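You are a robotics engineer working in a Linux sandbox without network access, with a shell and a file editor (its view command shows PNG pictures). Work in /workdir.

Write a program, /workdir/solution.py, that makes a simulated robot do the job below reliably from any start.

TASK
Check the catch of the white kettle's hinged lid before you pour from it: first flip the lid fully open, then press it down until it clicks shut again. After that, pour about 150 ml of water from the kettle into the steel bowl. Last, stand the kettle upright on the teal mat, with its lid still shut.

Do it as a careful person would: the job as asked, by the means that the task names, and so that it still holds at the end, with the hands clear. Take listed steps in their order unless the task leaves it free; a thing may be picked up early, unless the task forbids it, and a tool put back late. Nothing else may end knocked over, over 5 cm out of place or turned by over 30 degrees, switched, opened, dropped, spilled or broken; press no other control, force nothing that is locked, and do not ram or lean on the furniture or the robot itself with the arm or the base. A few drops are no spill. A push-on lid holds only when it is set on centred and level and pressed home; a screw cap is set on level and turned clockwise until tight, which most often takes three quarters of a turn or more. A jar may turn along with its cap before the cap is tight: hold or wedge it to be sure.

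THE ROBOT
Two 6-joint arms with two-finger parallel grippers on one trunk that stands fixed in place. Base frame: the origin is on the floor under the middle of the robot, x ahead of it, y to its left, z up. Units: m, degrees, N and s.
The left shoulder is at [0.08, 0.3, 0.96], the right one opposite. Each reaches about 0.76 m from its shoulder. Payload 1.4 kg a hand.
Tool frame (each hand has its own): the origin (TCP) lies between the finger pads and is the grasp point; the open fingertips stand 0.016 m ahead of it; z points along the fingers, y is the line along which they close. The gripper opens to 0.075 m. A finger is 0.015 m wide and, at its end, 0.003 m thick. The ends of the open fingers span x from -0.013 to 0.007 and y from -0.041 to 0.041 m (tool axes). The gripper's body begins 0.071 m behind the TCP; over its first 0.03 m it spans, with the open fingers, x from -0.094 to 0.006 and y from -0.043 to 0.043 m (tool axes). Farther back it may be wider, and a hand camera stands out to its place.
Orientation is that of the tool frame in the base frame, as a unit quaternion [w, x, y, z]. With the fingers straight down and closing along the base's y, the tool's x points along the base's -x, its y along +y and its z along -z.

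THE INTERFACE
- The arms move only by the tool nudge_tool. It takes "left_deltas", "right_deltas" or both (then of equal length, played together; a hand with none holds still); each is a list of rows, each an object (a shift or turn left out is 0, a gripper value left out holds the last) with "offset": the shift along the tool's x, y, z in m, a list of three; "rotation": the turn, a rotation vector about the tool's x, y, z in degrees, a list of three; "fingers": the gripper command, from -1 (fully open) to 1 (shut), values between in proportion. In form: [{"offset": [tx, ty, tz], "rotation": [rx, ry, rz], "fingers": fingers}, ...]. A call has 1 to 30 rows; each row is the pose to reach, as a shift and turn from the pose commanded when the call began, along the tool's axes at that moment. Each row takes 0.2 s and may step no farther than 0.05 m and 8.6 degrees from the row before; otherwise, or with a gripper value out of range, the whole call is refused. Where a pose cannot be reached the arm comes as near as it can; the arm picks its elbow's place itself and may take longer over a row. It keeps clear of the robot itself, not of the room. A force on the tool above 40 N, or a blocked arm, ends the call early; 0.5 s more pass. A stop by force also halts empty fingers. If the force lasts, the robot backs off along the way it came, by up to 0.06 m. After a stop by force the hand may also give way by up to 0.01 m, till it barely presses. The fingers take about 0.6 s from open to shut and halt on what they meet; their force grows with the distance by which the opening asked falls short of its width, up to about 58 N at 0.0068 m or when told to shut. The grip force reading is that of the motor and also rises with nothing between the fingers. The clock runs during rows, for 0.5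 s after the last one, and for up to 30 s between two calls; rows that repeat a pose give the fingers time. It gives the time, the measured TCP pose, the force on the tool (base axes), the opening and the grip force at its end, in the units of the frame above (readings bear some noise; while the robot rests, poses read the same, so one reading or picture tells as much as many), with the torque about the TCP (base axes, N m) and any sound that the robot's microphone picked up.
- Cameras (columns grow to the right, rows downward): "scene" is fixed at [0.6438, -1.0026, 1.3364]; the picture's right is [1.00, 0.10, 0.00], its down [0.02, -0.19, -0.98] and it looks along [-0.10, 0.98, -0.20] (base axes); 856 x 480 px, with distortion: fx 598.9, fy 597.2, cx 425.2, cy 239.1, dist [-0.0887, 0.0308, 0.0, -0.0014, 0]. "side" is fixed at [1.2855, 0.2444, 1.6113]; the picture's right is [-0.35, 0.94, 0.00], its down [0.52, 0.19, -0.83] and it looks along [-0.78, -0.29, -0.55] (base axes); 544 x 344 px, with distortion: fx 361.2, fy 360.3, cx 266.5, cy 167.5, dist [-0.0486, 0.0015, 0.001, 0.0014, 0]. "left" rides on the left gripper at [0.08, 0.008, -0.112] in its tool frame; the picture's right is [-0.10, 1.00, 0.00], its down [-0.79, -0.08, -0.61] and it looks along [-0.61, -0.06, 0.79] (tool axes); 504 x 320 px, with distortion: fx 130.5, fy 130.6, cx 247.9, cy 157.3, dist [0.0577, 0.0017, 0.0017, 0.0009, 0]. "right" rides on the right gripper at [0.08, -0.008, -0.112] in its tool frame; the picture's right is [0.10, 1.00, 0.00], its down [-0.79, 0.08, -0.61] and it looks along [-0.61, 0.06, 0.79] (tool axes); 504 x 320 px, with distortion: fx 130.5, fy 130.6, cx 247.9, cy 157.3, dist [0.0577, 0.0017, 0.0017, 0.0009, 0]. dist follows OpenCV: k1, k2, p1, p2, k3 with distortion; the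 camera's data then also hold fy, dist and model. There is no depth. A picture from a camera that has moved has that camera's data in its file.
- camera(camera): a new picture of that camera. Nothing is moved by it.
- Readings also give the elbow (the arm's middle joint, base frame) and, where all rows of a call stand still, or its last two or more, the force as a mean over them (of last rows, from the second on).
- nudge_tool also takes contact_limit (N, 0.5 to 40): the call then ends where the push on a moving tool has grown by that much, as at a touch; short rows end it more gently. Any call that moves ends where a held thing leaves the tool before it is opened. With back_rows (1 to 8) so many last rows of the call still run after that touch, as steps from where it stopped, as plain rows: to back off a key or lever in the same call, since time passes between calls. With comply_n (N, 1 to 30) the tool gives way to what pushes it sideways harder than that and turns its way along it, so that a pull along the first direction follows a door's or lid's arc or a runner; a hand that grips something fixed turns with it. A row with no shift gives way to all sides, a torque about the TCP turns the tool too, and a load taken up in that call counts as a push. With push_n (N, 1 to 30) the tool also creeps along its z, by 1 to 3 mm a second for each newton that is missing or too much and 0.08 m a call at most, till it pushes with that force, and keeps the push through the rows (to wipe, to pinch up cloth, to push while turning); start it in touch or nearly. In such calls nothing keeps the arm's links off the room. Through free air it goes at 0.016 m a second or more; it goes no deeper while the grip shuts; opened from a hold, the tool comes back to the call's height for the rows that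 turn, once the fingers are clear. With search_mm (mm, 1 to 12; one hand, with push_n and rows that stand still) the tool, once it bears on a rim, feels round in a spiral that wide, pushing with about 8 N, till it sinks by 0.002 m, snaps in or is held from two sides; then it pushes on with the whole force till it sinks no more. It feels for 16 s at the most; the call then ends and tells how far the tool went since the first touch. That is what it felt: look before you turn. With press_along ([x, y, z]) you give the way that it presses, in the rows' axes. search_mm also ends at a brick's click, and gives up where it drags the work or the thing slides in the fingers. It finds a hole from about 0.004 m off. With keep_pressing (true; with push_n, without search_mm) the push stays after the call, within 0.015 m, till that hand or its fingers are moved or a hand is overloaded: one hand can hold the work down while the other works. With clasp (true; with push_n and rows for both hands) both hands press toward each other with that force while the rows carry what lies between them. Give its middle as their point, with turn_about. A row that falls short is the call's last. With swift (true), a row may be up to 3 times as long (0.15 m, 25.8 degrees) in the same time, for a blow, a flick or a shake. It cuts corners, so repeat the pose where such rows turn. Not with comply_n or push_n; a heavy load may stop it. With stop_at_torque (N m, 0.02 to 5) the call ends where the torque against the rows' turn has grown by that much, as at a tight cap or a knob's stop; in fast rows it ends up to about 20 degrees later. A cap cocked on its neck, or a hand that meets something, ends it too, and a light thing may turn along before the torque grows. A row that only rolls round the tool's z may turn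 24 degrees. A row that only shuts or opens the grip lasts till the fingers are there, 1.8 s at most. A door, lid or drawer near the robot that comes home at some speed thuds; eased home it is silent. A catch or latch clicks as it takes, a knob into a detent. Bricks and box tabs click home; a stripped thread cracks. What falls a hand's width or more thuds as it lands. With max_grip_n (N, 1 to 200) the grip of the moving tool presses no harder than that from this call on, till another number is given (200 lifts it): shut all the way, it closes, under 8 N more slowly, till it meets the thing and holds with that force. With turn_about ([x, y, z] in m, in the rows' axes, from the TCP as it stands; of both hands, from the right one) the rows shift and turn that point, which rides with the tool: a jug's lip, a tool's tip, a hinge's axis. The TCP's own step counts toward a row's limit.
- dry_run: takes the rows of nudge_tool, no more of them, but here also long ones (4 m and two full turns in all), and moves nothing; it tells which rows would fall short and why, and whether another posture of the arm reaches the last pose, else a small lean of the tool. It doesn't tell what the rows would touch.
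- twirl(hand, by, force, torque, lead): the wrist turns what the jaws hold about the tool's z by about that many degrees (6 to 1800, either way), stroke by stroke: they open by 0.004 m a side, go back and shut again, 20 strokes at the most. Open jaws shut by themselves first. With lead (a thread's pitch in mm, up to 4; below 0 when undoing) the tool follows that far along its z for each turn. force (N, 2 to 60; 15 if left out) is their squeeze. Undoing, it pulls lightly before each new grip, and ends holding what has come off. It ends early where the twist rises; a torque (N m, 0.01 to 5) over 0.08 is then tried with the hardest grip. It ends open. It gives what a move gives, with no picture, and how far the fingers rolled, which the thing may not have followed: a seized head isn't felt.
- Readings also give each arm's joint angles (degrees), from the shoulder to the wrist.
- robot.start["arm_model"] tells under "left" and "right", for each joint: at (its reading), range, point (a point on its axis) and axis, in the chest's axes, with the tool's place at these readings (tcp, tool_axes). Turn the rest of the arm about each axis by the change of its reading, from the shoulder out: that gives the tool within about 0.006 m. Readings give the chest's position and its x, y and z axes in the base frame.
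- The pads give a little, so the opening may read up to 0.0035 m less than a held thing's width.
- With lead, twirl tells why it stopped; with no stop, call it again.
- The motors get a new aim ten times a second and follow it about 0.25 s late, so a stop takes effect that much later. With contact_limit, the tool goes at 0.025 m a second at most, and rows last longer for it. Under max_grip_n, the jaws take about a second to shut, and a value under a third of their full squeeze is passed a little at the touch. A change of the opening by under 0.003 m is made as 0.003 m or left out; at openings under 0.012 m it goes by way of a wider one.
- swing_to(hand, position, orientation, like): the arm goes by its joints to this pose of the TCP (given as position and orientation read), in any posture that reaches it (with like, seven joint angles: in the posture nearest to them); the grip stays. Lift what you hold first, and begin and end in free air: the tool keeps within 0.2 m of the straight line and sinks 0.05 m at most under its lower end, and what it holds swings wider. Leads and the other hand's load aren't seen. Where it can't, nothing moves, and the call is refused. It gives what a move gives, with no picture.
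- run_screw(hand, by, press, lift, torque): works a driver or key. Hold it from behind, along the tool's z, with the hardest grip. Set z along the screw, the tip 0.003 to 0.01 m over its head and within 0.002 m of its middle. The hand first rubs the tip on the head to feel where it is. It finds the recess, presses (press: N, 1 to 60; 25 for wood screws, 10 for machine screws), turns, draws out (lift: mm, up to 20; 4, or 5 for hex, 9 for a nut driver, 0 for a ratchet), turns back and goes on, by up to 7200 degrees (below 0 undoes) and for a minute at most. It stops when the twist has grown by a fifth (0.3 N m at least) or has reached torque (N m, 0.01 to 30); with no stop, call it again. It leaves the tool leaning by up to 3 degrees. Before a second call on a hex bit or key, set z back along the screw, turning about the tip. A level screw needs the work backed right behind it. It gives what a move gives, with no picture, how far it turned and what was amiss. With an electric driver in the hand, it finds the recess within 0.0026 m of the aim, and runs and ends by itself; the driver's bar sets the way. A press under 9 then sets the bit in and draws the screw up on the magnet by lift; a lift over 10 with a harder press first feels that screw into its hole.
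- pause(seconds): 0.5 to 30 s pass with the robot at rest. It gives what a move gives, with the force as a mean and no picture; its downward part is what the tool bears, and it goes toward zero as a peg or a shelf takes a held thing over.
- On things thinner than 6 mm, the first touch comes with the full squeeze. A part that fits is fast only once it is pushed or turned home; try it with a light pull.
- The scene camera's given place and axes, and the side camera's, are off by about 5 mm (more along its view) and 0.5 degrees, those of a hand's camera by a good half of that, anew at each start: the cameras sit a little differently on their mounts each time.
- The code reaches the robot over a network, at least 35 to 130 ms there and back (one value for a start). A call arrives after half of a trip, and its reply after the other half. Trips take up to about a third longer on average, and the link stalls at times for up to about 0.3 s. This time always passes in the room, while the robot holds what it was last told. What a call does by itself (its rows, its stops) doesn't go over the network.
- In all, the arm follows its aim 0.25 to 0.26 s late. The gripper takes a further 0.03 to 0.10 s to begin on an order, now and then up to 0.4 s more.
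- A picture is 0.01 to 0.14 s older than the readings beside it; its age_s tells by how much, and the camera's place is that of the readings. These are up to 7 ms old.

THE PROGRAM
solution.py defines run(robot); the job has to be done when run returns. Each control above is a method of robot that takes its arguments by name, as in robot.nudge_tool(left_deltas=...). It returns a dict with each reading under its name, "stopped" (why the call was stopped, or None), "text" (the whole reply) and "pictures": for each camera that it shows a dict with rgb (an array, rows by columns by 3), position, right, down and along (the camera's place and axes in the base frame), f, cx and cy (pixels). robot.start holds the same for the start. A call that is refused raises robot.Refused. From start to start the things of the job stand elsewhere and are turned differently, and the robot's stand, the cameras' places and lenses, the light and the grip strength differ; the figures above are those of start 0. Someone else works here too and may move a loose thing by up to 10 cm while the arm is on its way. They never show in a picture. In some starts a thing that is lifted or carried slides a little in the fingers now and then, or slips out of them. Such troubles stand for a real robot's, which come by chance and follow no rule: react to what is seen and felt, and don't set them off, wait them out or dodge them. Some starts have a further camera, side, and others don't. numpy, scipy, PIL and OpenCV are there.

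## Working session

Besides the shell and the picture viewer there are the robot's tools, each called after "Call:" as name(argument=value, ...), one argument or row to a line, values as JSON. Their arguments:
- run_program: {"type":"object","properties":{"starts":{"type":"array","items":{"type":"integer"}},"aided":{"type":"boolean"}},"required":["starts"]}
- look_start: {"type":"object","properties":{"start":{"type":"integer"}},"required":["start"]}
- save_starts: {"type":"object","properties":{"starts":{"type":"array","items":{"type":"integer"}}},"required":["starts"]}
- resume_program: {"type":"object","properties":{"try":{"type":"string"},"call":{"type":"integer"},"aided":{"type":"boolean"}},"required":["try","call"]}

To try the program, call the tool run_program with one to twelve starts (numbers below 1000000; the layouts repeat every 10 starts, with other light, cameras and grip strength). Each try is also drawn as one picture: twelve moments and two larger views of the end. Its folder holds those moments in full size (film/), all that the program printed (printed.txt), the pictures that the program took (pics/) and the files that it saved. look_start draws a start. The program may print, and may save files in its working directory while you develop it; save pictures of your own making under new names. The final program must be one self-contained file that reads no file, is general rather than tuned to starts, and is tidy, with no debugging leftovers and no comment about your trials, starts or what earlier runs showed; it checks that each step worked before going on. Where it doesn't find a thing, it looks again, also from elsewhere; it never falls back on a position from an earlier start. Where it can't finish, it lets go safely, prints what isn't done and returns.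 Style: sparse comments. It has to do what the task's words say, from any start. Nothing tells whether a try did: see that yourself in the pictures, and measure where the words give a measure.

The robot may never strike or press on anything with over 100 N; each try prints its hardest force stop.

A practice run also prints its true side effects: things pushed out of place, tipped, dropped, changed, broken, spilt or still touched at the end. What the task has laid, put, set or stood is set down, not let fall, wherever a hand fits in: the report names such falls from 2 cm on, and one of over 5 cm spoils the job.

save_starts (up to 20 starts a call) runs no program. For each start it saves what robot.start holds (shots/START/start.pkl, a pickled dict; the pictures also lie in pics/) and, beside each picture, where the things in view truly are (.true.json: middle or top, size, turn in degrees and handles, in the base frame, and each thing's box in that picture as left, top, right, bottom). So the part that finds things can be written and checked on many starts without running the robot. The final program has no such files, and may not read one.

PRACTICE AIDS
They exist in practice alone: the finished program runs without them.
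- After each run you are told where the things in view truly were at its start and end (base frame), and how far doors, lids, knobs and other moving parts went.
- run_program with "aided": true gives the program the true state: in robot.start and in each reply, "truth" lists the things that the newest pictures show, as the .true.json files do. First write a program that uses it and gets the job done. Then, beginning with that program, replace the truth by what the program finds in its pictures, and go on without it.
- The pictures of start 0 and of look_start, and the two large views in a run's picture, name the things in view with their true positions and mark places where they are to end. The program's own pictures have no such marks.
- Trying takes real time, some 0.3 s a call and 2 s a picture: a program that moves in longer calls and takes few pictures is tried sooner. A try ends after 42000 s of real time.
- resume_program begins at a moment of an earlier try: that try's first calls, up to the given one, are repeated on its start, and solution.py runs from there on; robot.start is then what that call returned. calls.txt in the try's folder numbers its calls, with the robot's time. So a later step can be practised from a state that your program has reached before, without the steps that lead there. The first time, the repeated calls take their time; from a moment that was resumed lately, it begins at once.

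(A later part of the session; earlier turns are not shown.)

```bash
cd /workdir; cat src/d_job.py
```

```text
# ---- the job

def grasp(lean, azimuth, place):
    """The tool coming from this azimuth, leaning down, with its camera below."""
    return pose(turn(Z, azimuth) @ turn(Y, -90 - lean) @ turn(Z, 180), place)


def knob_grasp(lean, azimuth=0, lid=0, knob=(-0.0035, 0, 0.0095)):
    return grasp(lean, azimuth, apply(about(HINGE, Y, lid), KNOB)) @ inv(pose(p=knob))


def handle_grasp(side):
    """From the side, with one finger through the handle, and the way back out."""
    out = Y if side == "right" else -Y
    T = pose(turn(Y, -3.9), (0.1263, 0, 0.085)) @ grasp(15, heading(out), -0.028 * out) @ pose(p=(-0.002, 0, -0.016))
    return T, out


def mass_centre(tilt):
    return np.array([np.interp(tilt, [0, 90], [0.012, 0.004]), 0, np.interp(tilt, [0, 70, 95], [0.06, 0.075, 0.09])])


def pouring(bowl, azimuth, tilt):
    """The kettle tilted toward the azimuth, its spout well inside the bowl's rim and its body clear of it."""
    inside, t = 0.08, np.radians(np.maximum(tilt, 1))
    height = np.maximum(np.minimum(inside / np.tan(t) + 0.04, 0.195 * np.cos(t) + 0.045), 0.05)
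    spout = bowl - (BOWL_RADIUS - inside) * radial(azimuth) + np.multiply.outer(BOWL_HEIGHT + height, Z)
    return pose(turn(Z, azimuth + 180) @ turn(Y, -tilt), spout) @ pose(p=-SPOUT)


def around(place, reach, yaws):
    """Places to stand the kettle near this one, clear of the table's front edge."""
    steps = np.arange(-reach, reach + 0.001, 0.02)
    return np.concatenate([standing(place + (x, y, 0), yaws) for x in steps for y in steps
                           if np.hypot(x, y) <= reach + 0.001 and place[0] + x > min(0.42, place[0] + reach - 0.01)])


class Flow:
    """Estimates the water poured from noisy weighings. Each guess holds the tilt at which the water begins to run,
    the millilitres that a further degree frees, and the share of the freed water that runs out in a second."""

    def __init__(self):
        guesses = np.meshgrid(np.arange(SAFE_TILT - 3, 115, 0.25), np.linspace(11, 26, 6), np.geomspace(0.1, 1.2, 6))
        self.onset, self.slope, self.pace = (g.ravel() for g in guesses)
        self.out = np.zeros(len(self.onset))
        self.totals, self.terms = [0 * self.out], [(0, 0, 30)]
        self.poured = self.freed = self.load = 0

    def add(self, load, tilt, side, seconds):
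        freed = np.maximum(self.slope * (tilt - self.onset), self.out)
        self.out = self.out + (freed - self.out) * (1 - np.exp(-self.pace * seconds))
        # The true total stays the same; its reading also holds the friction and a small drift with the tilt.
        self.totals.append(load / WATER + self.out)
        self.terms.append((1, side, tilt - SAFE_TILT))
        A, totals = np.array(self.terms), np.array(self.totals)
        cost = np.sum((totals - A @ (np.linalg.pinv(A) @ totals)) ** 2, 0) / (2 * 20 ** 2)
        belief = np.exp(cost.min() - cost)
        self.poured, self.freed, total = np.average([self.out, freed, totals[1:].mean(0)], 1, belief)
        self.load = (total - self.poured) * WATER



class Job:
    def __init__(self, robot):
        self.link = Link(robot)
        self.left, self.right = Arm(self.link, "left"), Arm(self.link, "right")
        self.fixed = [name for name in ("scene", "side") if name in robot.start["pictures"]]
        self.level = {}
        self.kettle = self.bowl = self.mat = None
        self.holder = self.held = None  # the arm on the handle, and its tool in the kettle's frame
        self.weight, self.opened, self.lifted, self.poured = 11, False, False, 0
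        self.exits = {}  # for a hand at the kettle: its way out
        self.way_back = []  # for the kettle over the bowl

    # -- finding

    def fixed_views(self):
        views = []
        for name in self.fixed:
            view = self.link.view(name)
            if name not in self.level:  # the bowl's apparent size tells how far the camera's pitch is off
                T, score = find_round(view, bowl_outline)
                self.level[name] = np.clip(T[2, 3] - TABLE, -0.025, 0.025) if score > 0.45 else 0
            view.T[2, 3] -= self.level[name]
            views.append(view)
        return views

    def find(self, name, finder, views=None, least=0.36):
        """Gives the place on the table and the views and poses that agree on it. Free hands move aside and look too."""
        free = [arm for arm in (self.left, self.right) if arm not in self.exits]
        for yaw in (None, -50, 5, 35):
            if yaw is not None:
                for arm in free:
                    self.rest(arm, yaw if arm is free[0] else -50)
                views = self.fixed_views() + [arm.view() for arm in free]
            found = [(view, *finder(view)) for view in views or self.fixed_views()]
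            _, best, top = max(found, key=lambda f: f[2])
            if top > least:
                found = [f for f in found if f[2] > least and apart(f[1], best)[0] < 0.04]
                place = np.average([T[:3, 3] for _, T, _ in found], 0, [score ** 2 for _, _, score in found])
                return np.r_[place[:2], TABLE], found
        raise Trouble(f"the {name} is not to be seen")

    def find_kettle(self, views=None, yaw=None):
        last = None if self.kettle is None else self.kettle[:3, 3]
        place, found = self.find("kettle", lambda view: find_round(view, round_outline, last), views)
        if yaw is None:
            yaws = np.arange(0, 360, 5)
            yaw = yaws[np.argmax(sum(yaw_scores(view, T, yaws) for view, T, _ in found))]
        self.kettle = standing(place, yaw)

    def find_bowl(self, views=None):
        self.bowl = self.find("bowl", lambda view: find_round(view, bowl_outline, self.bowl), views)[0]

    def find_mat(self, K, views=None):
        self.mat = self.find("mat", lambda view: find_mat(view, K), views, 0.25)[0] + MAT_HEIGHT * Z

    def survey(self):
        views = self.fixed_views()
        self.find_bowl(views)
        self.find_kettle(views)

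    def sight(self, arm, K):
        """The kettle's pose as this hand's camera sees it, that is with the hand's own errors."""
        T, score = find_near(arm.view(), K)
        if score < 0.48:
            raise Trouble(f"the {arm.side} hand has lost sight of the kettle")
        return T

    # -- going to and from the kettle

    def room(self, T, balls=HAND):
        return clearance(T, balls, self.bowl, BOWL_RADIUS, BOWL_HEIGHT)

    def travel(self, arm, target):
        """A free move, over the top where the direct way passes near the kettle or the bowl."""
        options = []
        for rise in (0, 0.06, 0.12):
            q = arm.chain.inverse(np.array([arm.goal, target]))
            middle = q.mean(0) - rise * np.array([0, 200, 0, 0, 0, 0])
            way = arm.way([arm.chain.forward(middle), target], True)[4:-4]
            free = min(self.room(way).min(), clearance(way, HAND, self.kettle[:3, 3], 0.1, 0.225).min()) if self.kettle is not None else 1
            options.append((min(free, 0.04) - 0.01 * rise, middle))
        arm.go(arm.chain.forward(max(options, key=lambda o: o[0])[1]), target, by_joints=True, step=0.038)

    def rest(self, arm, yaw=-25):
        arm.bias = np.zeros(6)
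        self.travel(arm, arm.chain.forward([yaw, -30, 85, 65, 90, 0]))

    def close_in(self, arm, K, hold, offsets):
        """Goes to a grasp in stages, with a look after each."""
        for offset in offsets:
            self.exits[arm] = [K @ shift(hold, d) for d in offsets[-2::-1]]
            arm.settle(arm.reachable(K @ shift(hold, offset)), 0.002 + 0.02 * norm(offset), fingers=HALF_OPEN)
            K, before = self.sight(arm, K), K
            if apart(K @ hold, before @ hold)[0] > 0.03:
                raise Trouble("the kettle has moved")
        if apart(arm.now, K @ hold)[0] > 0.003:
            arm.settle(arm.reachable(K @ hold))
        return K

    def withdraw(self, arm):
        if arm in self.exits:
            arm.relax()
            arm.grip(HALF_OPEN, max_grip_n=200)
            if arm is self.holder:
                self.holder = None
            arm.go(*self.exits.pop(arm), step=0.025)

    def start_over(self):
        if self.lifted and self.holder.opening > 0.014:
            self.put_aside([self.holder], np.arange(140, 226, 5))
        self.lifted, self.way_back = False, []
        for arm in (self.left, self.right):
            self.withdraw(arm)
            self.rest(arm)
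        self.survey()

    def persist(self, action, times):
        for attempt in range(times):
            try:
                if attempt:
                    self.start_over()
                return action()
            except Trouble as trouble:
                if attempt == times - 1:
                    raise
                print(f"Trying again: {trouble}.")

    def hover(self):
        """Brings the left camera to where it sees the whole kettle."""
        arm, place = self.left, self.kettle[:3, 3]
        azimuth = heading(arm.chain.base - place)
        spots = np.array([standing(place, azimuth) @ shift(knob_grasp(30), (back, 0, 0.06)) for back in np.arange(0.06, 0.25, 0.02)])
        self.travel(arm, spots[np.argmax(np.minimum(arm.chain.margin(spots), 8))])
        K = self.sight(arm, self.kettle)
        self.find_kettle(yaw=yaw_of(K))
        return K

    def take_knob(self, K, lean, azimuth):
        arm, hold = self.left, knob_grasp(lean, azimuth)
        arm.go(arm.reachable(K @ shift(hold, 0.04 * Z)), by_joints=True, fingers=HALF_OPEN)
        K = self.close_in(arm, self.sight(arm, K), hold, [0.035 * Z, 0.012 * Z, 0 * Z])
        arm.go(shift(arm.goal, -0.009 * Z))  # until the fingertips rest on the lid
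        arm.grip(1, max_grip_n=200)
        if not 0.016 < arm.opening < 0.028:
            raise Trouble("the knob is not between the fingers")
        arm.relax()
        return self.sight(arm, K)

    def take_handle(self, arm):
        if self.handle_margin(arm, self.kettle) < -1:
            raise Trouble("the handle is out of reach")
        hold, out = handle_grasp(arm.side)
        start = 0.09 * out + (0.02, 0, 0.1)
        self.travel(arm, self.kettle @ shift(hold, start))
        K = self.close_in(arm, self.sight(arm, self.kettle), hold, [0.08 * out + 0.015 * Z, 0.045 * out + 0.004 * Z, 0 * Z])
        self.exits[arm].append(K @ shift(hold, start))
        arm.grip(1, max_grip_n=200)
        self.holder, self.held = arm, inv(K) @ arm.now
        self.look_at_grip()
        arm.calibrate(self.held, self.kettle[:3, 3])

    def look_at_grip(self):
        arm = self.holder
        if not 0.014 < arm.opening < 0.03:
            raise Trouble("the handle is not between the fingers")
        K, view = arm.now @ inv(self.held), arm.view()
        spread, pivot = [0.004, 0.004, 0.015, 5, 5, 8], self.held[:3, 3]
        T, score = fit(view, kettle_outline, K, spread, (8, 6, 4, 3, 3, 3), pivot=pivot)
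        if score < 0.5:
            T, score = best_of([fit(view, kettle_outline, K @ shift(about(pivot, X, a), d * Z), spread, (16, 12, 8, 6, 4, 3, 3), pivot)
                                for a in (-8, 0, 8) for d in (-0.03, -0.015, 0, 0.015)])
        if score < 0.35:
            raise Trouble("the kettle has slipped in the fingers")
        self.held = inv(T) @ arm.now

    # -- turning the kettle's handle toward the robot

    def handle_margin(self, arm, K):
        """Degrees to spare for taking and lifting a kettle that stands so; a hand near the bowl counts against it."""
        hold, out = handle_grasp(arm.side)
        before, centre = K @ shift(hold, 0.08 * out + 0.015 * Z), apply(inv(hold), mass_centre(0))
        return np.min([arm.chain.margin(before), arm.chain.margin(K @ shift(hold, LOW * Z), -self.weight * Z, centre),
                       200 * (np.min([self.room(before), self.room(K @ hold), self.room(K, BODY)], 0) - 0.02)], 0)

    def working_margin(self, K):
        hold = handle_grasp("right")[0]
        knob = [self.left.chain.margin(K @ knob_grasp(45), -25 * Z, np.zeros(3)), self.left.chain.margin(K @ shift(knob_grasp(45), 0.035 * Z))]
        raised = self.right.chain.margin(self.right.raised(K, HIGH) @ hold, -self.weight * Z, apply(inv(hold), mass_centre(0)))
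        return np.min([self.handle_margin(self.right, K), 2 * np.min(knob, 0), raised + 3], 0)

    def plan_stroke(self, K):
        """Lean and azimuth of the grasp, and the turn and shift of the next stroke."""
        chain, place, yaw = self.left.chain, K[:3, 3], yaw_of(K)
        spots = around(place, 0.12, np.arange(140, 191, 5))
        target = spots[np.argmax(np.minimum(self.working_margin(spots), 15) - 50 * norm(spots[:, :3, 3] - place, axis=1))]
        avoid = heading(self.bowl - place) if norm(self.bowl - place) < 0.29 else 30
        wanted, way = (yaw_of(target) - avoid) % 360 - (yaw - avoid) % 360, target[:3, 3] - place
        if abs(wanted) < min(norm(way) / 0.0012, 40):  # the kettle slides easily only while it turns
            wanted = 60 if wanted >= 0 else -60
        way = way * min(1, 0.0006 * min(abs(wanted), 80) / (norm(way) + 1e-6))
        facing, azimuths, options = heading(chain.base - place), np.arange(-60, 61, 5), []
        for lean in range(45, 19, -5):
            first, last = [np.minimum(*[chain.margin(standing(p + up, facing + azimuths) @ knob_grasp(lean)) for up in (0, 0.04 * Z)]) > 4
                           for p in (place, place + way)]
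            first &= (lean > 42) | (np.abs(wrap(facing + azimuths - yaw)) > 32)  # keeps the camera off the handle
            for a in azimuths[first] if last.any() else []:
                sweep = np.clip(wanted, azimuths[last][0] - a, azimuths[last][-1] - a)
                options.append((abs(wanted - sweep) + 1.2 * (45 - lean) + 0.1 * abs(a + sweep / 2), lean, facing + a - yaw, sweep))
        if not options:
            raise Trouble("the knob is out of reach")
        return (*min(options)[1:], way)

    def face_handle(self):
        arm = self.left
        for strokes in range(8):
            K = self.hover()
            if self.working_margin(self.kettle) > (4 if strokes else 6):
                return K
            lean, azimuth, sweep, way = self.plan_stroke(self.kettle)
            K = self.take_knob(K, lean, azimuth)
            hold = inv(K) @ arm.goal
            t = np.linspace(0, 1, 13)[1:]
            stroke = shift(K @ standing((0, 0, 0), sweep * t), np.outer(t, way)) @ hold
            stroke = stroke[(arm.chain.margin(stroke) > 0) | (t < 0.3)]
            self.exits[arm] = [shift(stroke[-1], 0.04 * Z)]
            arm.go(*stroke, step=0.018)
            self.withdraw(arm)
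            self.kettle = standing(self.kettle[:3, 3] + way, yaw_of(self.kettle) + 0.9 * sweep)
        raise Trouble("the handle won't come round")

    # -- the lid

    def pull_catch(self):
        """Pulls the knob up harder and harder while the other hand holds the kettle down."""
        left, right = self.left, self.right
        at_knob, free = apply(inv(self.held), KNOB), False
        with contextlib.suppress(Trouble):
            for pull in range(4, 35, 2):
                height = left.now[2, 3] - apply(right.now, at_knob)[2]
                right.go(right.goal, force=min(pull - 4, 21) * Z, point=at_knob)
                left.go(left.goal, force=-pull * Z, point=np.zeros(3))
                free = left.now[2, 3] - apply(right.now, at_knob)[2] - height > 0.012 or left.now[2, 3] - left.goal[2, 3] > 0.02
                if free or left.opening < 0.006:
                    break
        left.relax()
        right.go(right.goal, force=0 * Z, step=0.045)
        if not free or left.opening < 0.006:
            raise Trouble("the catch hasn't let go")

    def swing_lid(self, mount, knob, to):
        """Leads the knob round the hinge. The kettle rides on the right hand, the knob on the left. Gives the angle reached."""
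        def angle():
            spoke = apply(inv(self.right.now @ mount) @ self.left.now, knob) - HINGE
            return np.degrees(np.arctan2(spoke[2], -spoke[0]) - np.arctan2(*((KNOB - HINGE)[[2, 0]] * [1, -1])))

        angles = np.linspace(angle(), to, 8)[1:]
        way = self.right.now @ mount @ knob_grasp(np.interp(angles, [0, 82], [45, 25]), 0, angles, knob)
        self.exits[self.left] = [shift(way[-1], 0.04 * Z)]
        self.left.go(*way, step=0.012)
        return angle()

    def flip_lid(self, K):
        mount, knob = inv(self.right.now) @ K, apply(inv(self.left.now) @ K, KNOB)
        self.pull_catch()
        self.left.grip(1, max_grip_n=12)  # lets the knob turn between the pads
        with contextlib.suppress(Trouble):
            self.opened = any(self.swing_lid(mount, knob, to) > 78 for to in (95, 108)) and self.left.opening > 0.006
            self.link.clicked = False
            self.swing_lid(mount, knob, -2)
            if self.opened and self.left.opening > 0.006:
                return
        self.left.relax()
        self.left.grip(HALF_OPEN)
        self.swing_lid(mount, 0.05 * Z, 85)  # the lid may still stand open: the fingertips push it over
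        self.left.grip(1)
        self.swing_lid(mount, 0.025 * Z, 15)
        raise Trouble("the lid hasn't followed the hand")

    def press_lid(self):
        arm = self.left
        arm.grip(1, max_grip_n=200)
        for push in range(4, 41, 4):
            try:
                arm.go(arm.goal, force=push * Z, point=np.zeros(3))
            except Refusal:  # the aim of so hard a push lies within the other hand
                self.withdraw(self.right)
                self.rest(self.right)
            if self.link.clicked:
                break
        arm.go(arm.goal, force=0 * Z)
        if not self.link.clicked:
            raise Trouble("the lid hasn't clicked shut")

    def check_lid(self):
        K = self.face_handle()
        self.left.go(K @ shift(knob_grasp(35), (0.03, 0, 0.05)), by_joints=True)
        self.take_handle(self.right)
        K = self.take_knob(self.sight(self.left, K), 45, 0)
        if not self.opened:
            self.flip_lid(K)
        self.press_lid()
        self.withdraw(self.left)
        self.rest(self.left)

    # -- carrying

    @property
    def carried(self):
        return self.holder.truly @ inv(self.held)

    def carry(self, *poses, tilt=0, share=1, step=0.045):
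        """Takes the kettle through these poses, bearing this share of its weight in the end."""
        self.holder.go(*[self.holder.as_read(K @ self.held) for K in poses], force=-share * self.weight * Z,
                       point=apply(inv(self.held), mass_centre(tilt)), step=step)

    def check_grip(self):
        self.look_at_grip()
        distance, angle = apart(self.held, handle_grasp(self.holder.side)[0])
        if distance > 0.016 or angle > 13:
            raise Trouble("the kettle has slid in the fingers")

    def lift(self):
        self.look_at_grip()
        home, self.holder.bias = self.carried, np.zeros(6)
        self.kettle, self.lifted = standing(self.kettle[:3, 3], yaw_of(home)), True
        self.carry(home, share=0.75, step=0.04)
        self.carry(shift(home, 0.06 * Z), step=0.025)
        self.check_grip()

    def come_back(self):
        if self.way_back:
            self.carry(self.way_back[0], tilt=ENTRY_TILT)
            self.carry(self.way_back[1])
            self.way_back = []

    def bring_over(self, K):
        """Carries the kettle well above the table and comes down to just over this place."""
        arm = self.holder
        with contextlib.suppress(Trouble):
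            self.look_at_grip()
        here = standing(np.r_[self.carried[:2, 3], TABLE], yaw_of(self.carried))
        way = [arm.raised(T, 0.1) for T in (here, K)] if apart(here, K)[0] > 0.04 else []
        self.carry(*way[int(self.carried[2, 3] > TABLE + 0.09):], shift(K, LOW * Z))

    def set_down(self, K):
        arm = self.holder
        self.carry(shift(K, 0.02 * Z), step=0.015)
        self.carry(K, share=0.7, step=0.015)
        self.carry(K, share=0, step=0.025)
        self.kettle, self.lifted = standing(np.r_[K[:2, 3], TABLE], yaw_of(K)), False
        out = handle_grasp(arm.side)[1]
        self.exits[arm] = [shift(arm.now, K[:3, :3] @ d) for d in (0.045 * out + 0.004 * Z, 0.08 * out + 0.015 * Z, 0.09 * out + (0.02, 0, 0.1))]

    def put_aside(self, arms, yaws):
        """Stands the kettle near its last place, where these arms can take it."""
        self.come_back()
        place = self.kettle[:3, 3]
        spots = around(place, 0.08, yaws)
        margins = np.min([self.handle_margin(arm, spots) for arm in arms], 0)
        distance, angle = apart(spots, self.kettle)
        spot = spots[np.argmax(np.minimum(margins, 12) - 60 * distance - 0.02 * angle)]
        self.bring_over(spot)
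        self.set_down(spot)

    # -- pouring

    def entry(self, azimuth):
        return shift(pouring(self.bowl, azimuth, ENTRY_TILT), 0.04 * Z)

    def plan_pour(self):
        """The direction of pouring that leaves the joints the most room, on the way and at full tilt."""
        def margin(azimuth):
            way = blend(self.right.raised(self.kettle, HIGH), self.entry(azimuth), np.linspace(0.2, 1, 5))
            poses = np.concatenate([way, pouring(self.bowl, azimuth, np.array([SAFE_TILT, 85, 100]))])
            return self.right.chain.margin(poses @ self.held, -self.weight * Z, apply(inv(self.held), mass_centre(70))).min()

        return max(range(-110, -44, 5), key=margin)

    def bowl_has_moved(self):
        before = self.bowl
        self.find_bowl()
        moved = norm(self.bowl - before) > 0.02
        self.bowl = self.bowl if moved else before
        return moved

    def dose(self, azimuth, wanted):
        """Tilts the kettle little by little and weighs it by the wrist's sag, bobbing so that the friction cancels."""
        arm, held, already = self.holder, self.held, self.poured
        flow, count, clock = Flow(), 0, self.link.time

        def bob(tilt, weigh=True):
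            nonlocal count, clock
            side, count = (-1) ** count, count + 1
            arm.goal, arm.point = arm.as_read(pouring(self.bowl, azimuth, tilt) @ held), apply(inv(held), mass_centre(tilt))
            arm.hop(shift(arm.aim(arm.goal, arm.force, arm.point), 0.007 * side * Z))
            if count % 8 == 2 and flow.freed - flow.poured < 25:
                self.check_grip()
                if self.bowl_has_moved():
                    raise Trouble("the bowl has moved")
            if weigh:
                reached = np.degrees(np.arccos((arm.truly @ inv(held))[2, 2]))
                flow.add(arm.load(apply(inv(self.held), mass_centre(tilt))), reached, side, self.link.time - clock)
            self.poured, clock = already + flow.poured, self.link.time

        def weigh_at_rest(tilt):
            for step in np.arange(tilt - 9, SAFE_TILT, -9):
                bob(step, False)
            for n in range(12):
                bob(SAFE_TILT, n > 1)

        tilt = SAFE_TILT
        weigh_at_rest(tilt)
        for _ in range(3):
            for step in np.arange(tilt - 3, SAFE_TILT, -9)[::-1]:
                bob(step, False)
            for _ in range(70):
                tilt = min(tilt + np.clip((wanted + 35 - flow.freed) / 90, 0, 1.3), FULL_TILT)
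                bob(tilt)
                if flow.poured > wanted - 6:
                    break
            weigh_at_rest(tilt)
            if flow.poured > wanted - 18 or tilt == FULL_TILT:
                break
        self.weight = flow.load

    def pour(self):
        arm = self.right
        if self.poured > AMOUNT - 25:
            return
        if self.holder is None:
            if self.working_margin(self.kettle) < 2:
                self.face_handle()
                self.rest(self.left)
            self.take_handle(arm)
        self.lift()
        self.carry(arm.raised(self.kettle, HIGH))
        self.find_bowl()
        for _ in range(3):
            self.check_grip()
            azimuth = self.plan_pour()
            self.way_back = [self.entry(azimuth), arm.raised(self.kettle, HIGH)]
            self.carry(self.entry(azimuth), tilt=ENTRY_TILT)
            if not self.bowl_has_moved():
                break
        self.check_grip()
        self.carry(pouring(self.bowl, azimuth, SAFE_TILT), tilt=SAFE_TILT)
        self.dose(azimuth, AMOUNT - self.poured)
        self.come_back()
        if self.poured < AMOUNT - 35:
            raise Trouble(f"only about {self.poured:.0f} ml have run out")

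    # -- putting it on the mat

    def plan_stand(self, arm):
        """The best pose on the mat for this arm, and its margin. Gives up a little of the centring for reach."""
        inward = radial(heading(arm.chain.base - self.mat))
        spots = np.concatenate([standing(self.mat + d * inward, np.arange(130, 260, 5)) for d in (0, 0.01, 0.02, 0.03)])
        margins = self.handle_margin(arm, spots)
        offsets = norm(spots[:, :3, 3] - self.mat, axis=1)
        best = np.argmax(np.minimum(margins, 0.02 * margins) - 200 * offsets)
        return spots[best], margins[best] - 200 * offsets[best]

    def pass_to(self, arm):
        """Has the kettle lifted by this arm, by way of the table if the other one holds it or is nearer."""
        other = self.left if arm is self.right else self.right
        if self.holder is None and self.handle_margin(arm, self.kettle) < 1:
            self.take_handle(other)
            self.lift()
        if self.holder is other:
            self.put_aside([arm, other], np.arange(180, 226, 5))
            self.withdraw(other)
            self.rest(other)
            self.find_kettle(yaw=yaw_of(self.kettle))
        if self.holder is None:
            self.take_handle(arm)
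            self.lift()

    def off_centre(self):
        views = self.fixed_views()
        self.find_kettle(views, yaw_of(self.kettle))
        self.find_mat(self.kettle, views)
        return (self.mat - self.kettle[:3, 3]) * [1, 1, 0]

    def stand_on_mat(self):
        self.find_mat(self.carried if self.holder else self.kettle)
        arm = max((self.left, self.right), key=lambda arm: min(self.plan_stand(arm)[1], 4) + (arm is self.holder))
        self.pass_to(arm)
        correction = np.zeros(3)
        for tolerance in (0.016, 0.02, 0.025, 0.03):
            mat, (spot, _) = self.mat, self.plan_stand(arm)
            if self.handle_margin(arm, spot) < -6:
                raise Trouble("the mat is out of reach")
            self.bring_over(shift(spot, correction))
            self.find_mat(self.carried)
            if norm(self.mat - mat) > 0.02:
                continue
            self.set_down(shift(spot, correction))
            miss = self.off_centre() + (spot[:3, 3] - mat)
            if norm(miss) < tolerance:
                break
            correction = np.clip(correction + miss, -0.03, 0.03)
            self.lift()
        else:
            raise Trouble("the kettle doesn't come to the middle of the mat")
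        self.withdraw(arm)
        self.rest(arm)
        if norm(self.off_centre()) > 0.05:
            raise Trouble("the kettle doesn't stand on the mat")


def run(robot):
    job = Job(robot)
    steps = [("check the lid's catch", job.check_lid), ("pour the water", job.pour), ("stand the kettle on the mat", job.stand_on_mat)]
    try:
        job.start_over()
        while steps:
            job.persist(steps[0][1], 4)
            steps.pop(0)
    except Trouble as trouble:
        print(f"Not done: {', '.join(name for name, _ in steps)}. Reason: {trouble}.")
        with contextlib.suppress(Trouble):
            job.start_over()
```

```bash
cd /workdir; cat src/c_arm.py; cat src/x_log.py src/x_lid.py src/x_wet.py src/x_dry.py
```

```text
# ---- moving

class Link:
    """The robot with its newest readings, and whether a click has been heard."""

    def __init__(self, robot):
        self.robot, self.reply, self.clicked = robot, robot.start, False

    def call(self, name, **arguments):
        try:
            self.reply = getattr(self.robot, name)(**arguments)
        except self.robot.Refused as refusal:
            raise Refusal(f"a move was refused ({refusal})") from refusal
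        self.clicked |= "click" in self.reply["text"].lower()
        return self.reply

    @property
    def time(self):
        return self.reply["time_s"]

    def view(self, camera):
        return View(self.robot.camera(camera=camera)["pictures"][camera])


class Arm:
    """One arm. The goal is where the tool should read; the command leads it by the give of the soft joints."""

    def __init__(self, link, side):
        self.link, self.side = link, side
        self.chain = Chain(link.robot.start, side)
        self.command = self.goal = self.now
        self.bias, self.force, self.point = np.zeros(6), np.zeros(3), np.zeros(3)
        self.error = np.zeros(6)  # the true joint angles less their readings

    def read(self, name):
        return self.link.reply[f"{self.side}_{name}"]

    @property
    def now(self):
        return pose(Rotation.from_quat(np.roll(self.read("orientation"), -1)).as_matrix(), self.read("position"))

    @property
    def opening(self):
        return self.read("finger_gap")

    @property
    def truly(self):
        return self.chain.forward(self.chain.inverse(self.now) + self.error)

    def as_read(self, T):
        return self.chain.forward(self.chain.inverse(T) - self.error)

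    def calibrate(self, held, place):
        """Estimates the joints' errors from a thing in the hand that is known to stand upright at this place."""
        K = self.chain.forward(self.chain.inverse(self.now) + np.eye(7, 6, -1)) @ inv(held)
        misfit = np.column_stack([(K[:, :3, 3] - place) / [0.008, 0.008, 0.003], K[:, :2, 2] / 0.02])
        J = misfit[1:] - misfit[0]
        self.error = -np.linalg.solve(J @ J.T + np.diag(JOINT_SPREAD ** -2), J @ misfit[0])

    def raised(self, K, height):
        """This pose higher up, and drawn in so that it stays within reach."""
        return shift(K, height * Z + 0.45 * (height - LOW) * radial(heading(self.chain.base - K[..., :3, 3])))

    def reachable(self, T):
        """This pose, turned from the present one no farther than the joints allow."""
        options = pose(blend(self.goal, T, np.linspace(1, 0, 11))[:, :3, :3], T[:3, 3])
        return options[np.argmax(np.minimum(self.chain.margin(options), 2))]

    def load(self, point):
        """The weight at a point of the tool that explains the wrist's sag, friction and all."""
        q = self.chain.inverse(self.now)
        return (q - self.chain.inverse(self.command))[3] / self.chain.sag(q, -Z, point)[3]

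    def aim(self, T, force, point, extra=0):
        q = self.chain.inverse(T)
        q = q - self.chain.sag(q, force, point) + self.bias + extra
        return self.chain.forward(np.clip(q, self.chain.low + 0.3, self.chain.high - 0.3))

    def check(self, reply):
        if reply["stopped"] or "out of reach" in reply["text"]:
            self.command = self.goal = self.now
            self.bias, self.force = np.zeros(6), np.zeros(3)
            raise Trouble(f"the {self.side} arm was stopped ({reply['stopped'] or 'out of reach'})")

    def rows(self, poses, fingers=None, **options):
        for first in range(0, len(poses), 30):
            part = np.array(poses[first:first + 30])
            rows = [{"offset": offset.tolist(), "rotation": np.degrees(rotation).tolist(), **({} if fingers is None else {"fingers": fingers})}
                    for offset, rotation in zip(apply(inv(self.command), part[:, :3, 3]), twist(self.command, part))]
            reply = self.link.call("nudge_tool", **{self.side + "_deltas": rows}, **options)
            self.command = part[-1]
            self.check(reply)

    def hop(self, T):
        reply = self.link.call("swing_to", hand=self.side, position=T[:3, 3].tolist(), like=np.insert(self.chain.inverse(T), 2, 0).tolist(),
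                               orientation=np.roll(Rotation.from_matrix(T[:3, :3]).as_quat(), 1).tolist())
        self.command = T
        self.check(reply)

    def way(self, targets, by_joints=False):
        stops, t = [self.goal, *targets], np.linspace(0, 1, 21)[1:]
        if by_joints:
            q = self.chain.inverse(np.array(stops))
            return self.chain.forward(np.concatenate([a + np.outer(t, b - a) for a, b in zip(q, q[1:])]))
        return np.concatenate([blend(A, B, t) for A, B in zip(stops, stops[1:])])

    def go(self, *targets, force=None, point=None, by_joints=False, step=0.03, fingers=None):
        """Moves through the targets while the force borne changes evenly to the one given."""
        force = self.force if force is None else force
        self.point = self.point if point is None else point
        way = self.way(targets, by_joints)
        forces = self.force + np.outer(np.linspace(0, 1, len(way) + 1)[1:], force - self.force)
        aims = np.concatenate([[self.command], self.aim(way, forces, self.point)])
        distance, angle = apart(aims[:-1], aims[1:])
        length = np.r_[0, np.cumsum(np.maximum(distance, angle / 200) / step + 1e-9)]
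        at = np.interp(np.linspace(0, length[-1], int(np.ceil(length[-1])) + 1)[1:], length, np.arange(len(length)))
        k = np.minimum(at.astype(int), len(length) - 2)
        poses = blend(aims[k], aims[k + 1], at - k)
        self.goal, self.force = way[-1], force
        # Rows that end with a large lead count as blocked, so a loaded arm goes in short swings.
        if np.abs(self.chain.inverse(self.goal) - self.chain.inverse(poses[-1])).max() < 6 and step < 0.04:
            self.rows(poses, fingers)
        else:
            for T in poses:
                self.hop(T)

    def settle(self, target, tolerance=0.002, **options):
        self.go(target, **options)
        for _ in range(4):
            distance, angle = apart(self.goal, self.now)
            if distance < tolerance and angle < 700 * tolerance:
                break
            error = self.chain.inverse(self.goal) - self.chain.inverse(self.now)
            self.bias = np.clip(self.bias + 0.8 * error, -4, 4)
            self.go(self.goal)

    def grip(self, fingers, **options):
        try:
            self.rows([self.command] * 2, fingers, **options)
        except Trouble:  # once more from where the hand has come to
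            self.rows([self.command] * 2, fingers, **options)

    def relax(self):
        """Stays where the hand is and stops pushing."""
        self.bias = np.zeros(6)
        with contextlib.suppress(Trouble):
            self.go(self.now, force=np.zeros(3), step=0.039)

    def view(self):
        view = self.link.view(self.side)
        view.hide_gripper(self.now, self.opening)
        return view


HAND = np.array([(-0.005, 0, -0.005, 0.03), (-0.025, 0, -0.05, 0.045), (-0.044, 0, -0.09, 0.06), (-0.044, 0, -0.166, 0.05),
                 (0.03, 0, -0.115, 0.025), (0.075, 0, -0.115, 0.03)])
BODY = np.concatenate([np.column_stack([SHELL, np.zeros(len(SHELL))]), [(*SPOUT, 0), (0.055, -0.095, 0.02, 0.015), (0.125, 0, 0.04, 0.012)]])


def clearance(T, balls, place, radius, height):
    """The distance from balls (middle, radius) that ride on T to an upright cylinder."""
    P = apply(T, balls[:, :3]) - place
    return np.min(np.hypot(np.maximum(norm(P[..., :2], axis=-1) - radius, 0), np.maximum(P[..., 2] - height, 0)) - balls[:, 3], -1)


# ======== dev only
import time, pickle, sys, traceback
np.set_printoptions(precision=4, suppress=True, linewidth=200)
T0 = time.time(); SHOTS = []; TRUTH = {}
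def f(v, n=3): return np.array2string(np.asarray(v, float), precision=n, floatmode='fixed', suppress_small=True)
def tstr():
    s = ''
    if 'kettle lid' in TRUTH: s += f" lid {TRUTH['kettle lid']['now']} {TRUTH['kettle lid']['centre']}"
    if 'kettle' in TRUTH: k = TRUTH['kettle']; s += f" yaw {k['yaw']} tilt {k['tilt']} foot {k['foot_top_z'][0]}"
    return s
def say(link, *a): print(f"[{link.reply['time_s']:6.1f} {time.time()-T0:5.0f} #{getattr(link,'n',0)}]", *a, flush=True)
_call = Link.call
def call(self, name, **kw):
    r = _call(self, name, **kw); self.n = getattr(self, 'n', 0) + 1
    ex = [l for l in r['text'].split('\n') if l and not l.startswith(('left_', 'right_', 'time_s', 'chest', 'left joints', 'right joints', 'stops so far'))]
    if ex: say(self, '>>', name, ex)
    return r
Link.call = call
def view(self, camera):
    r = self.robot.camera(camera=camera); self.n = getattr(self, 'n', 0) + 1
    TRUTH.clear(); TRUTH.update({t['name']: t for t in r.get('truth') or []}); self.last = dict(camera=camera, n=self.n, truth=r.get('truth'))
    return View(r['pictures'][camera])
Link.view = view
_near = find_near
def find_near(*a):
    r = _near(*a); BEST[0] = r[1]; return r
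_fit = fit; BEST = [0]
def fit(*a, **k):
    r = _fit(*a, **k); BEST[0] = max(BEST[0], r[1]); return r
def wrapm(cls, name, after):
    old = getattr(cls, name)
    def new(self, *a, **k):
        BEST[0] = 0
        try: r = old(self, *a, **k)
        except Trouble as e:
            say(self.link, 'TROUBLE in', name, e, 'best', round(BEST[0], 2), tstr()); raise
        after(self, r, *a, **k); return r
    setattr(cls, name, new)
def keep(self, arm, K, prior, tag):
    SHOTS.append(dict(self.link.last, tool=arm.now, gap=arm.opening, K=K, prior=prior, tag=tag)); pickle.dump(SHOTS, open('shots.pkl', 'wb'))
def a_sight(self, T, arm, K, *a, **k):
    keep(self, arm, T, K, 'sight'); rel = inv(T) @ arm.now
    say(self.link, '  sight', arm.side[0], round(BEST[0], 2), 'K', f(T[:3, 3]), 'yaw', round(yaw_of(T)), 'up', f(T[:2, 2], 2), 'tool', f(rel[:3, 3]), tstr())
wrapm(Job, 'sight', a_sight)
def a_grip(self, r):
    arm = self.holder; K = arm.now @ inv(self.held); keep(self, arm, K, K, 'grip'); K = self.carried
    say(self.link, '  grip', arm.side[0], round(BEST[0], 2), arm.opening, 'held', f(self.held[:3, 3]), f(self.held[:3, 2], 2), 'com', f(apply(inv(self.held), [0.008, 0, 0.08]), 4), 'K', f(K[:3, 3]), 'up', f(K[:3, 2], 2), 'W', round(self.weight, 2), tstr())
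wrapm(Job, 'look_at_grip', a_grip)
wrapm(Job, 'find', lambda self, r, name, *a: say(self.link, 'find', name, f(r[0]), f([x[2] for x in r[1]], 2), tstr() if name == 'kettle' else [t['centre'] for n, t in TRUTH.items() if n.endswith(name)]))
wrapm(Job, 'find_kettle', lambda self, r, *a, **k: say(self.link, '   yaw', round(yaw_of(self.kettle))))
wrapm(Job, 'plan_stroke', lambda self, r, K: say(self.link, 'stroke', r[0], round(wrap(r[1])), round(r[2]), f(r[3]), 'margin', round(self.working_margin(K))))
wrapm(Job, 'check_grip', lambda *a: None)
wrapm(Arm, 'calibrate', lambda self, *a: say(self.link, 'calibrated', f(self.error, 1)))
wrapm(Job, 'plan_pour', lambda self, r: say(self.link, 'pour az', r))
wrapm(Job, 'plan_stand', lambda self, r, arm: say(self.link, 'stand', arm.side, round(yaw_of(r[0])), round(r[1], 1)))
def peek(self, tag):
    self.link.view('scene'); L, R = self.left, self.right
    say(self.link, tag, 'gaps', L.opening, R.opening, 'errL', f((L.now - L.goal)[:3, 3] * 1000, 0), 'errR', f((R.now - R.goal)[:3, 3] * 1000, 0), 'F', f(L.force, 0), f(R.force, 0), tstr())
wrapm(Job, 'pull_catch', lambda self, r: peek(self, 'popped'))
wrapm(Job, 'swing_lid', lambda self, r, K, knob, to: peek(self, f'swung {to} est {r:.1f}'))
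wrapm(Job, 'press_lid', lambda self, r: peek(self, 'pressed'))
_over = Job.bring_over
def bring_over(self, K): _over(self, K); self.link.view('scene'); say(self.link, 'over', f(K[:3, 3]), 'carried', f(self.carried[:3, 3]), tstr())
Job.bring_over = bring_over
for _n in ('take_knob', 'take_handle', 'lift', 'set_down', 'withdraw', 'pass_to', 'bring_over', 'check_lid', 'start_over', 'put_aside', 'come_back', 'pour', 'stand_on_mat'):
    wrapm(Job, _n, lambda self, r, *a, _n=_n: say(self.link, '==', _n, 'gaps', self.left.opening, self.right.opening))
_go = Arm.go
def go(self, *t, **k):
    _go(self, *t, **k)
    if k.get('force') is not None and len(t) == 1 and not k.get('step', 0) == 0.045:
        q = self.chain.inverse(self.now)
        say(self.link, '     go', self.side[0], 'F', round(self.force[2], 1), 'at', f(self.now[:3, 3], 4), 'err', f((self.now - self.goal)[:3, 3] * 1000, 0), 'lag', f(q - self.chain.inverse(self.command), 1), self.opening)
Arm.go = go
_run = run
def run(robot):
    import io
    real = sys.stdout; buf = open('log.txt', 'w', buffering=1); sys.stdout = buf
    try: _run(robot)
    finally:
        sys.stdout = real; buf.close()
        print(''.join(l[:110].rstrip() + '\n' for l in open('log.txt') if any(k in l for k in ('Trying', 'Not done', 'WEIGH', 'DOSE', 'DISC'))), end='')
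Job.pour = Job.stand_on_mat = lambda self: None
_add = Flow.add; JOB = []; BOBS = []
def add(self, load, tilt, side, seconds):
    _add(self, load, tilt, side, seconds); job = JOB[0]; arm = job.holder; q = arm.chain.inverse(arm.now)
    BOBS.append(dict(t=job.link.time, load=load, tilt=tilt, side=side, seconds=seconds, q=q, cmd=arm.chain.inverse(arm.command), held=job.held, joints=arm.read('joint angles'), force=arm.read('wrist_force'), moment=arm.read('moment'), error=arm.error))
    pickle.dump(BOBS, open('bobs.pkl', 'wb'))
    say(job.link, f'   bob {side:2d} tilt {tilt:5.1f} load {load:6.2f} poured {self.poured:4.0f} freed {self.freed:4.0f} lag', f(q - BOBS[-1]['cmd'], 2), 'q', f(q, 0))
Flow.add = add
_init = Job.__init__
def init(self, robot): _init(self, robot); JOB.append(self)
Job.__init__ = init
wrapm(Job, 'dose', lambda self, r, az, wanted: print(f"DOSE {self.poured:.0f} ml, weight {self.weight:.2f}, max tilt {max(b['tilt'] for b in BOBS):.1f}, bobs {len(BOBS)}, real {time.time() - T0:.0f}"))
def disc_pose(job, arm):
    rng = np.random.default_rng(0); n = 60000
    q = np.column_stack([heading(job.bowl - arm.chain.base) + rng.uniform(-20, 20, n), rng.uniform(-10, 60, n), rng.uniform(42, 120, n), rng.uniform(-40, 80, n), 90 + rng.uniform(-25, 25, n), rng.choice([-112, 112], n)])
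    T = arm.chain.forward(q); eye = apply(T, (0.08, 0, -0.112)); d = job.bowl - eye
    along = T[:, :3, :3] @ np.array([-0.61, 0, 0.79]); tip = unit(T[:, :3, 3] - eye)
    room = clearance(T, HAND, job.bowl, BOWL_RADIUS, BOWL_HEIGHT)
    ok = (room > 0.03) & (np.abs(np.sum(d * T[:, :3, 1], 1)) < 1.0 * np.sum(d * along, 1)) & (np.abs(np.sum(d * np.cross(along, T[:, :3, 1]), 1)) < 0.55 * np.sum(d * along, 1)) & (np.sum(unit(d) * tip, 1) < 0.94) & (norm(d[:, :2], axis=1) < 0.09) & (clearance(T, HAND, job.kettle[:3, 3], 0.13, 0.23) > 0.03)
    i = np.argmin(np.where(ok, norm(d, axis=1), 9)); return T[i], norm(d[i]) if ok[i] else 9
_stand = Job.stand_on_mat
def stand_on_mat(self):
    _stand(self); arm = self.right
    T, d = disc_pose(self, arm)
    if d < 1:
        self.travel(arm, arm.as_read(T)); arm.view(); say(self.link, 'DISC', self.link.n, f(self.bowl), round(d, 2))
Job.stand_on_mat = stand_on_mat
ENTRY_TILT = SAFE_TILT = 45
def dose(self, azimuth, wanted):
    arm = self.holder; C = arm.command; r = []
    for i in range(8):
        arm.hop(shift(C, 0.007 * (-1) ** i * Z)); r.append(arm.load(arm.point))
    say(self.link, 'WEIGH', f(r, 2), round(np.mean(r[2:]), 2)); self.look_at_grip(); self.poured = 150
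Job.dose = dose
```

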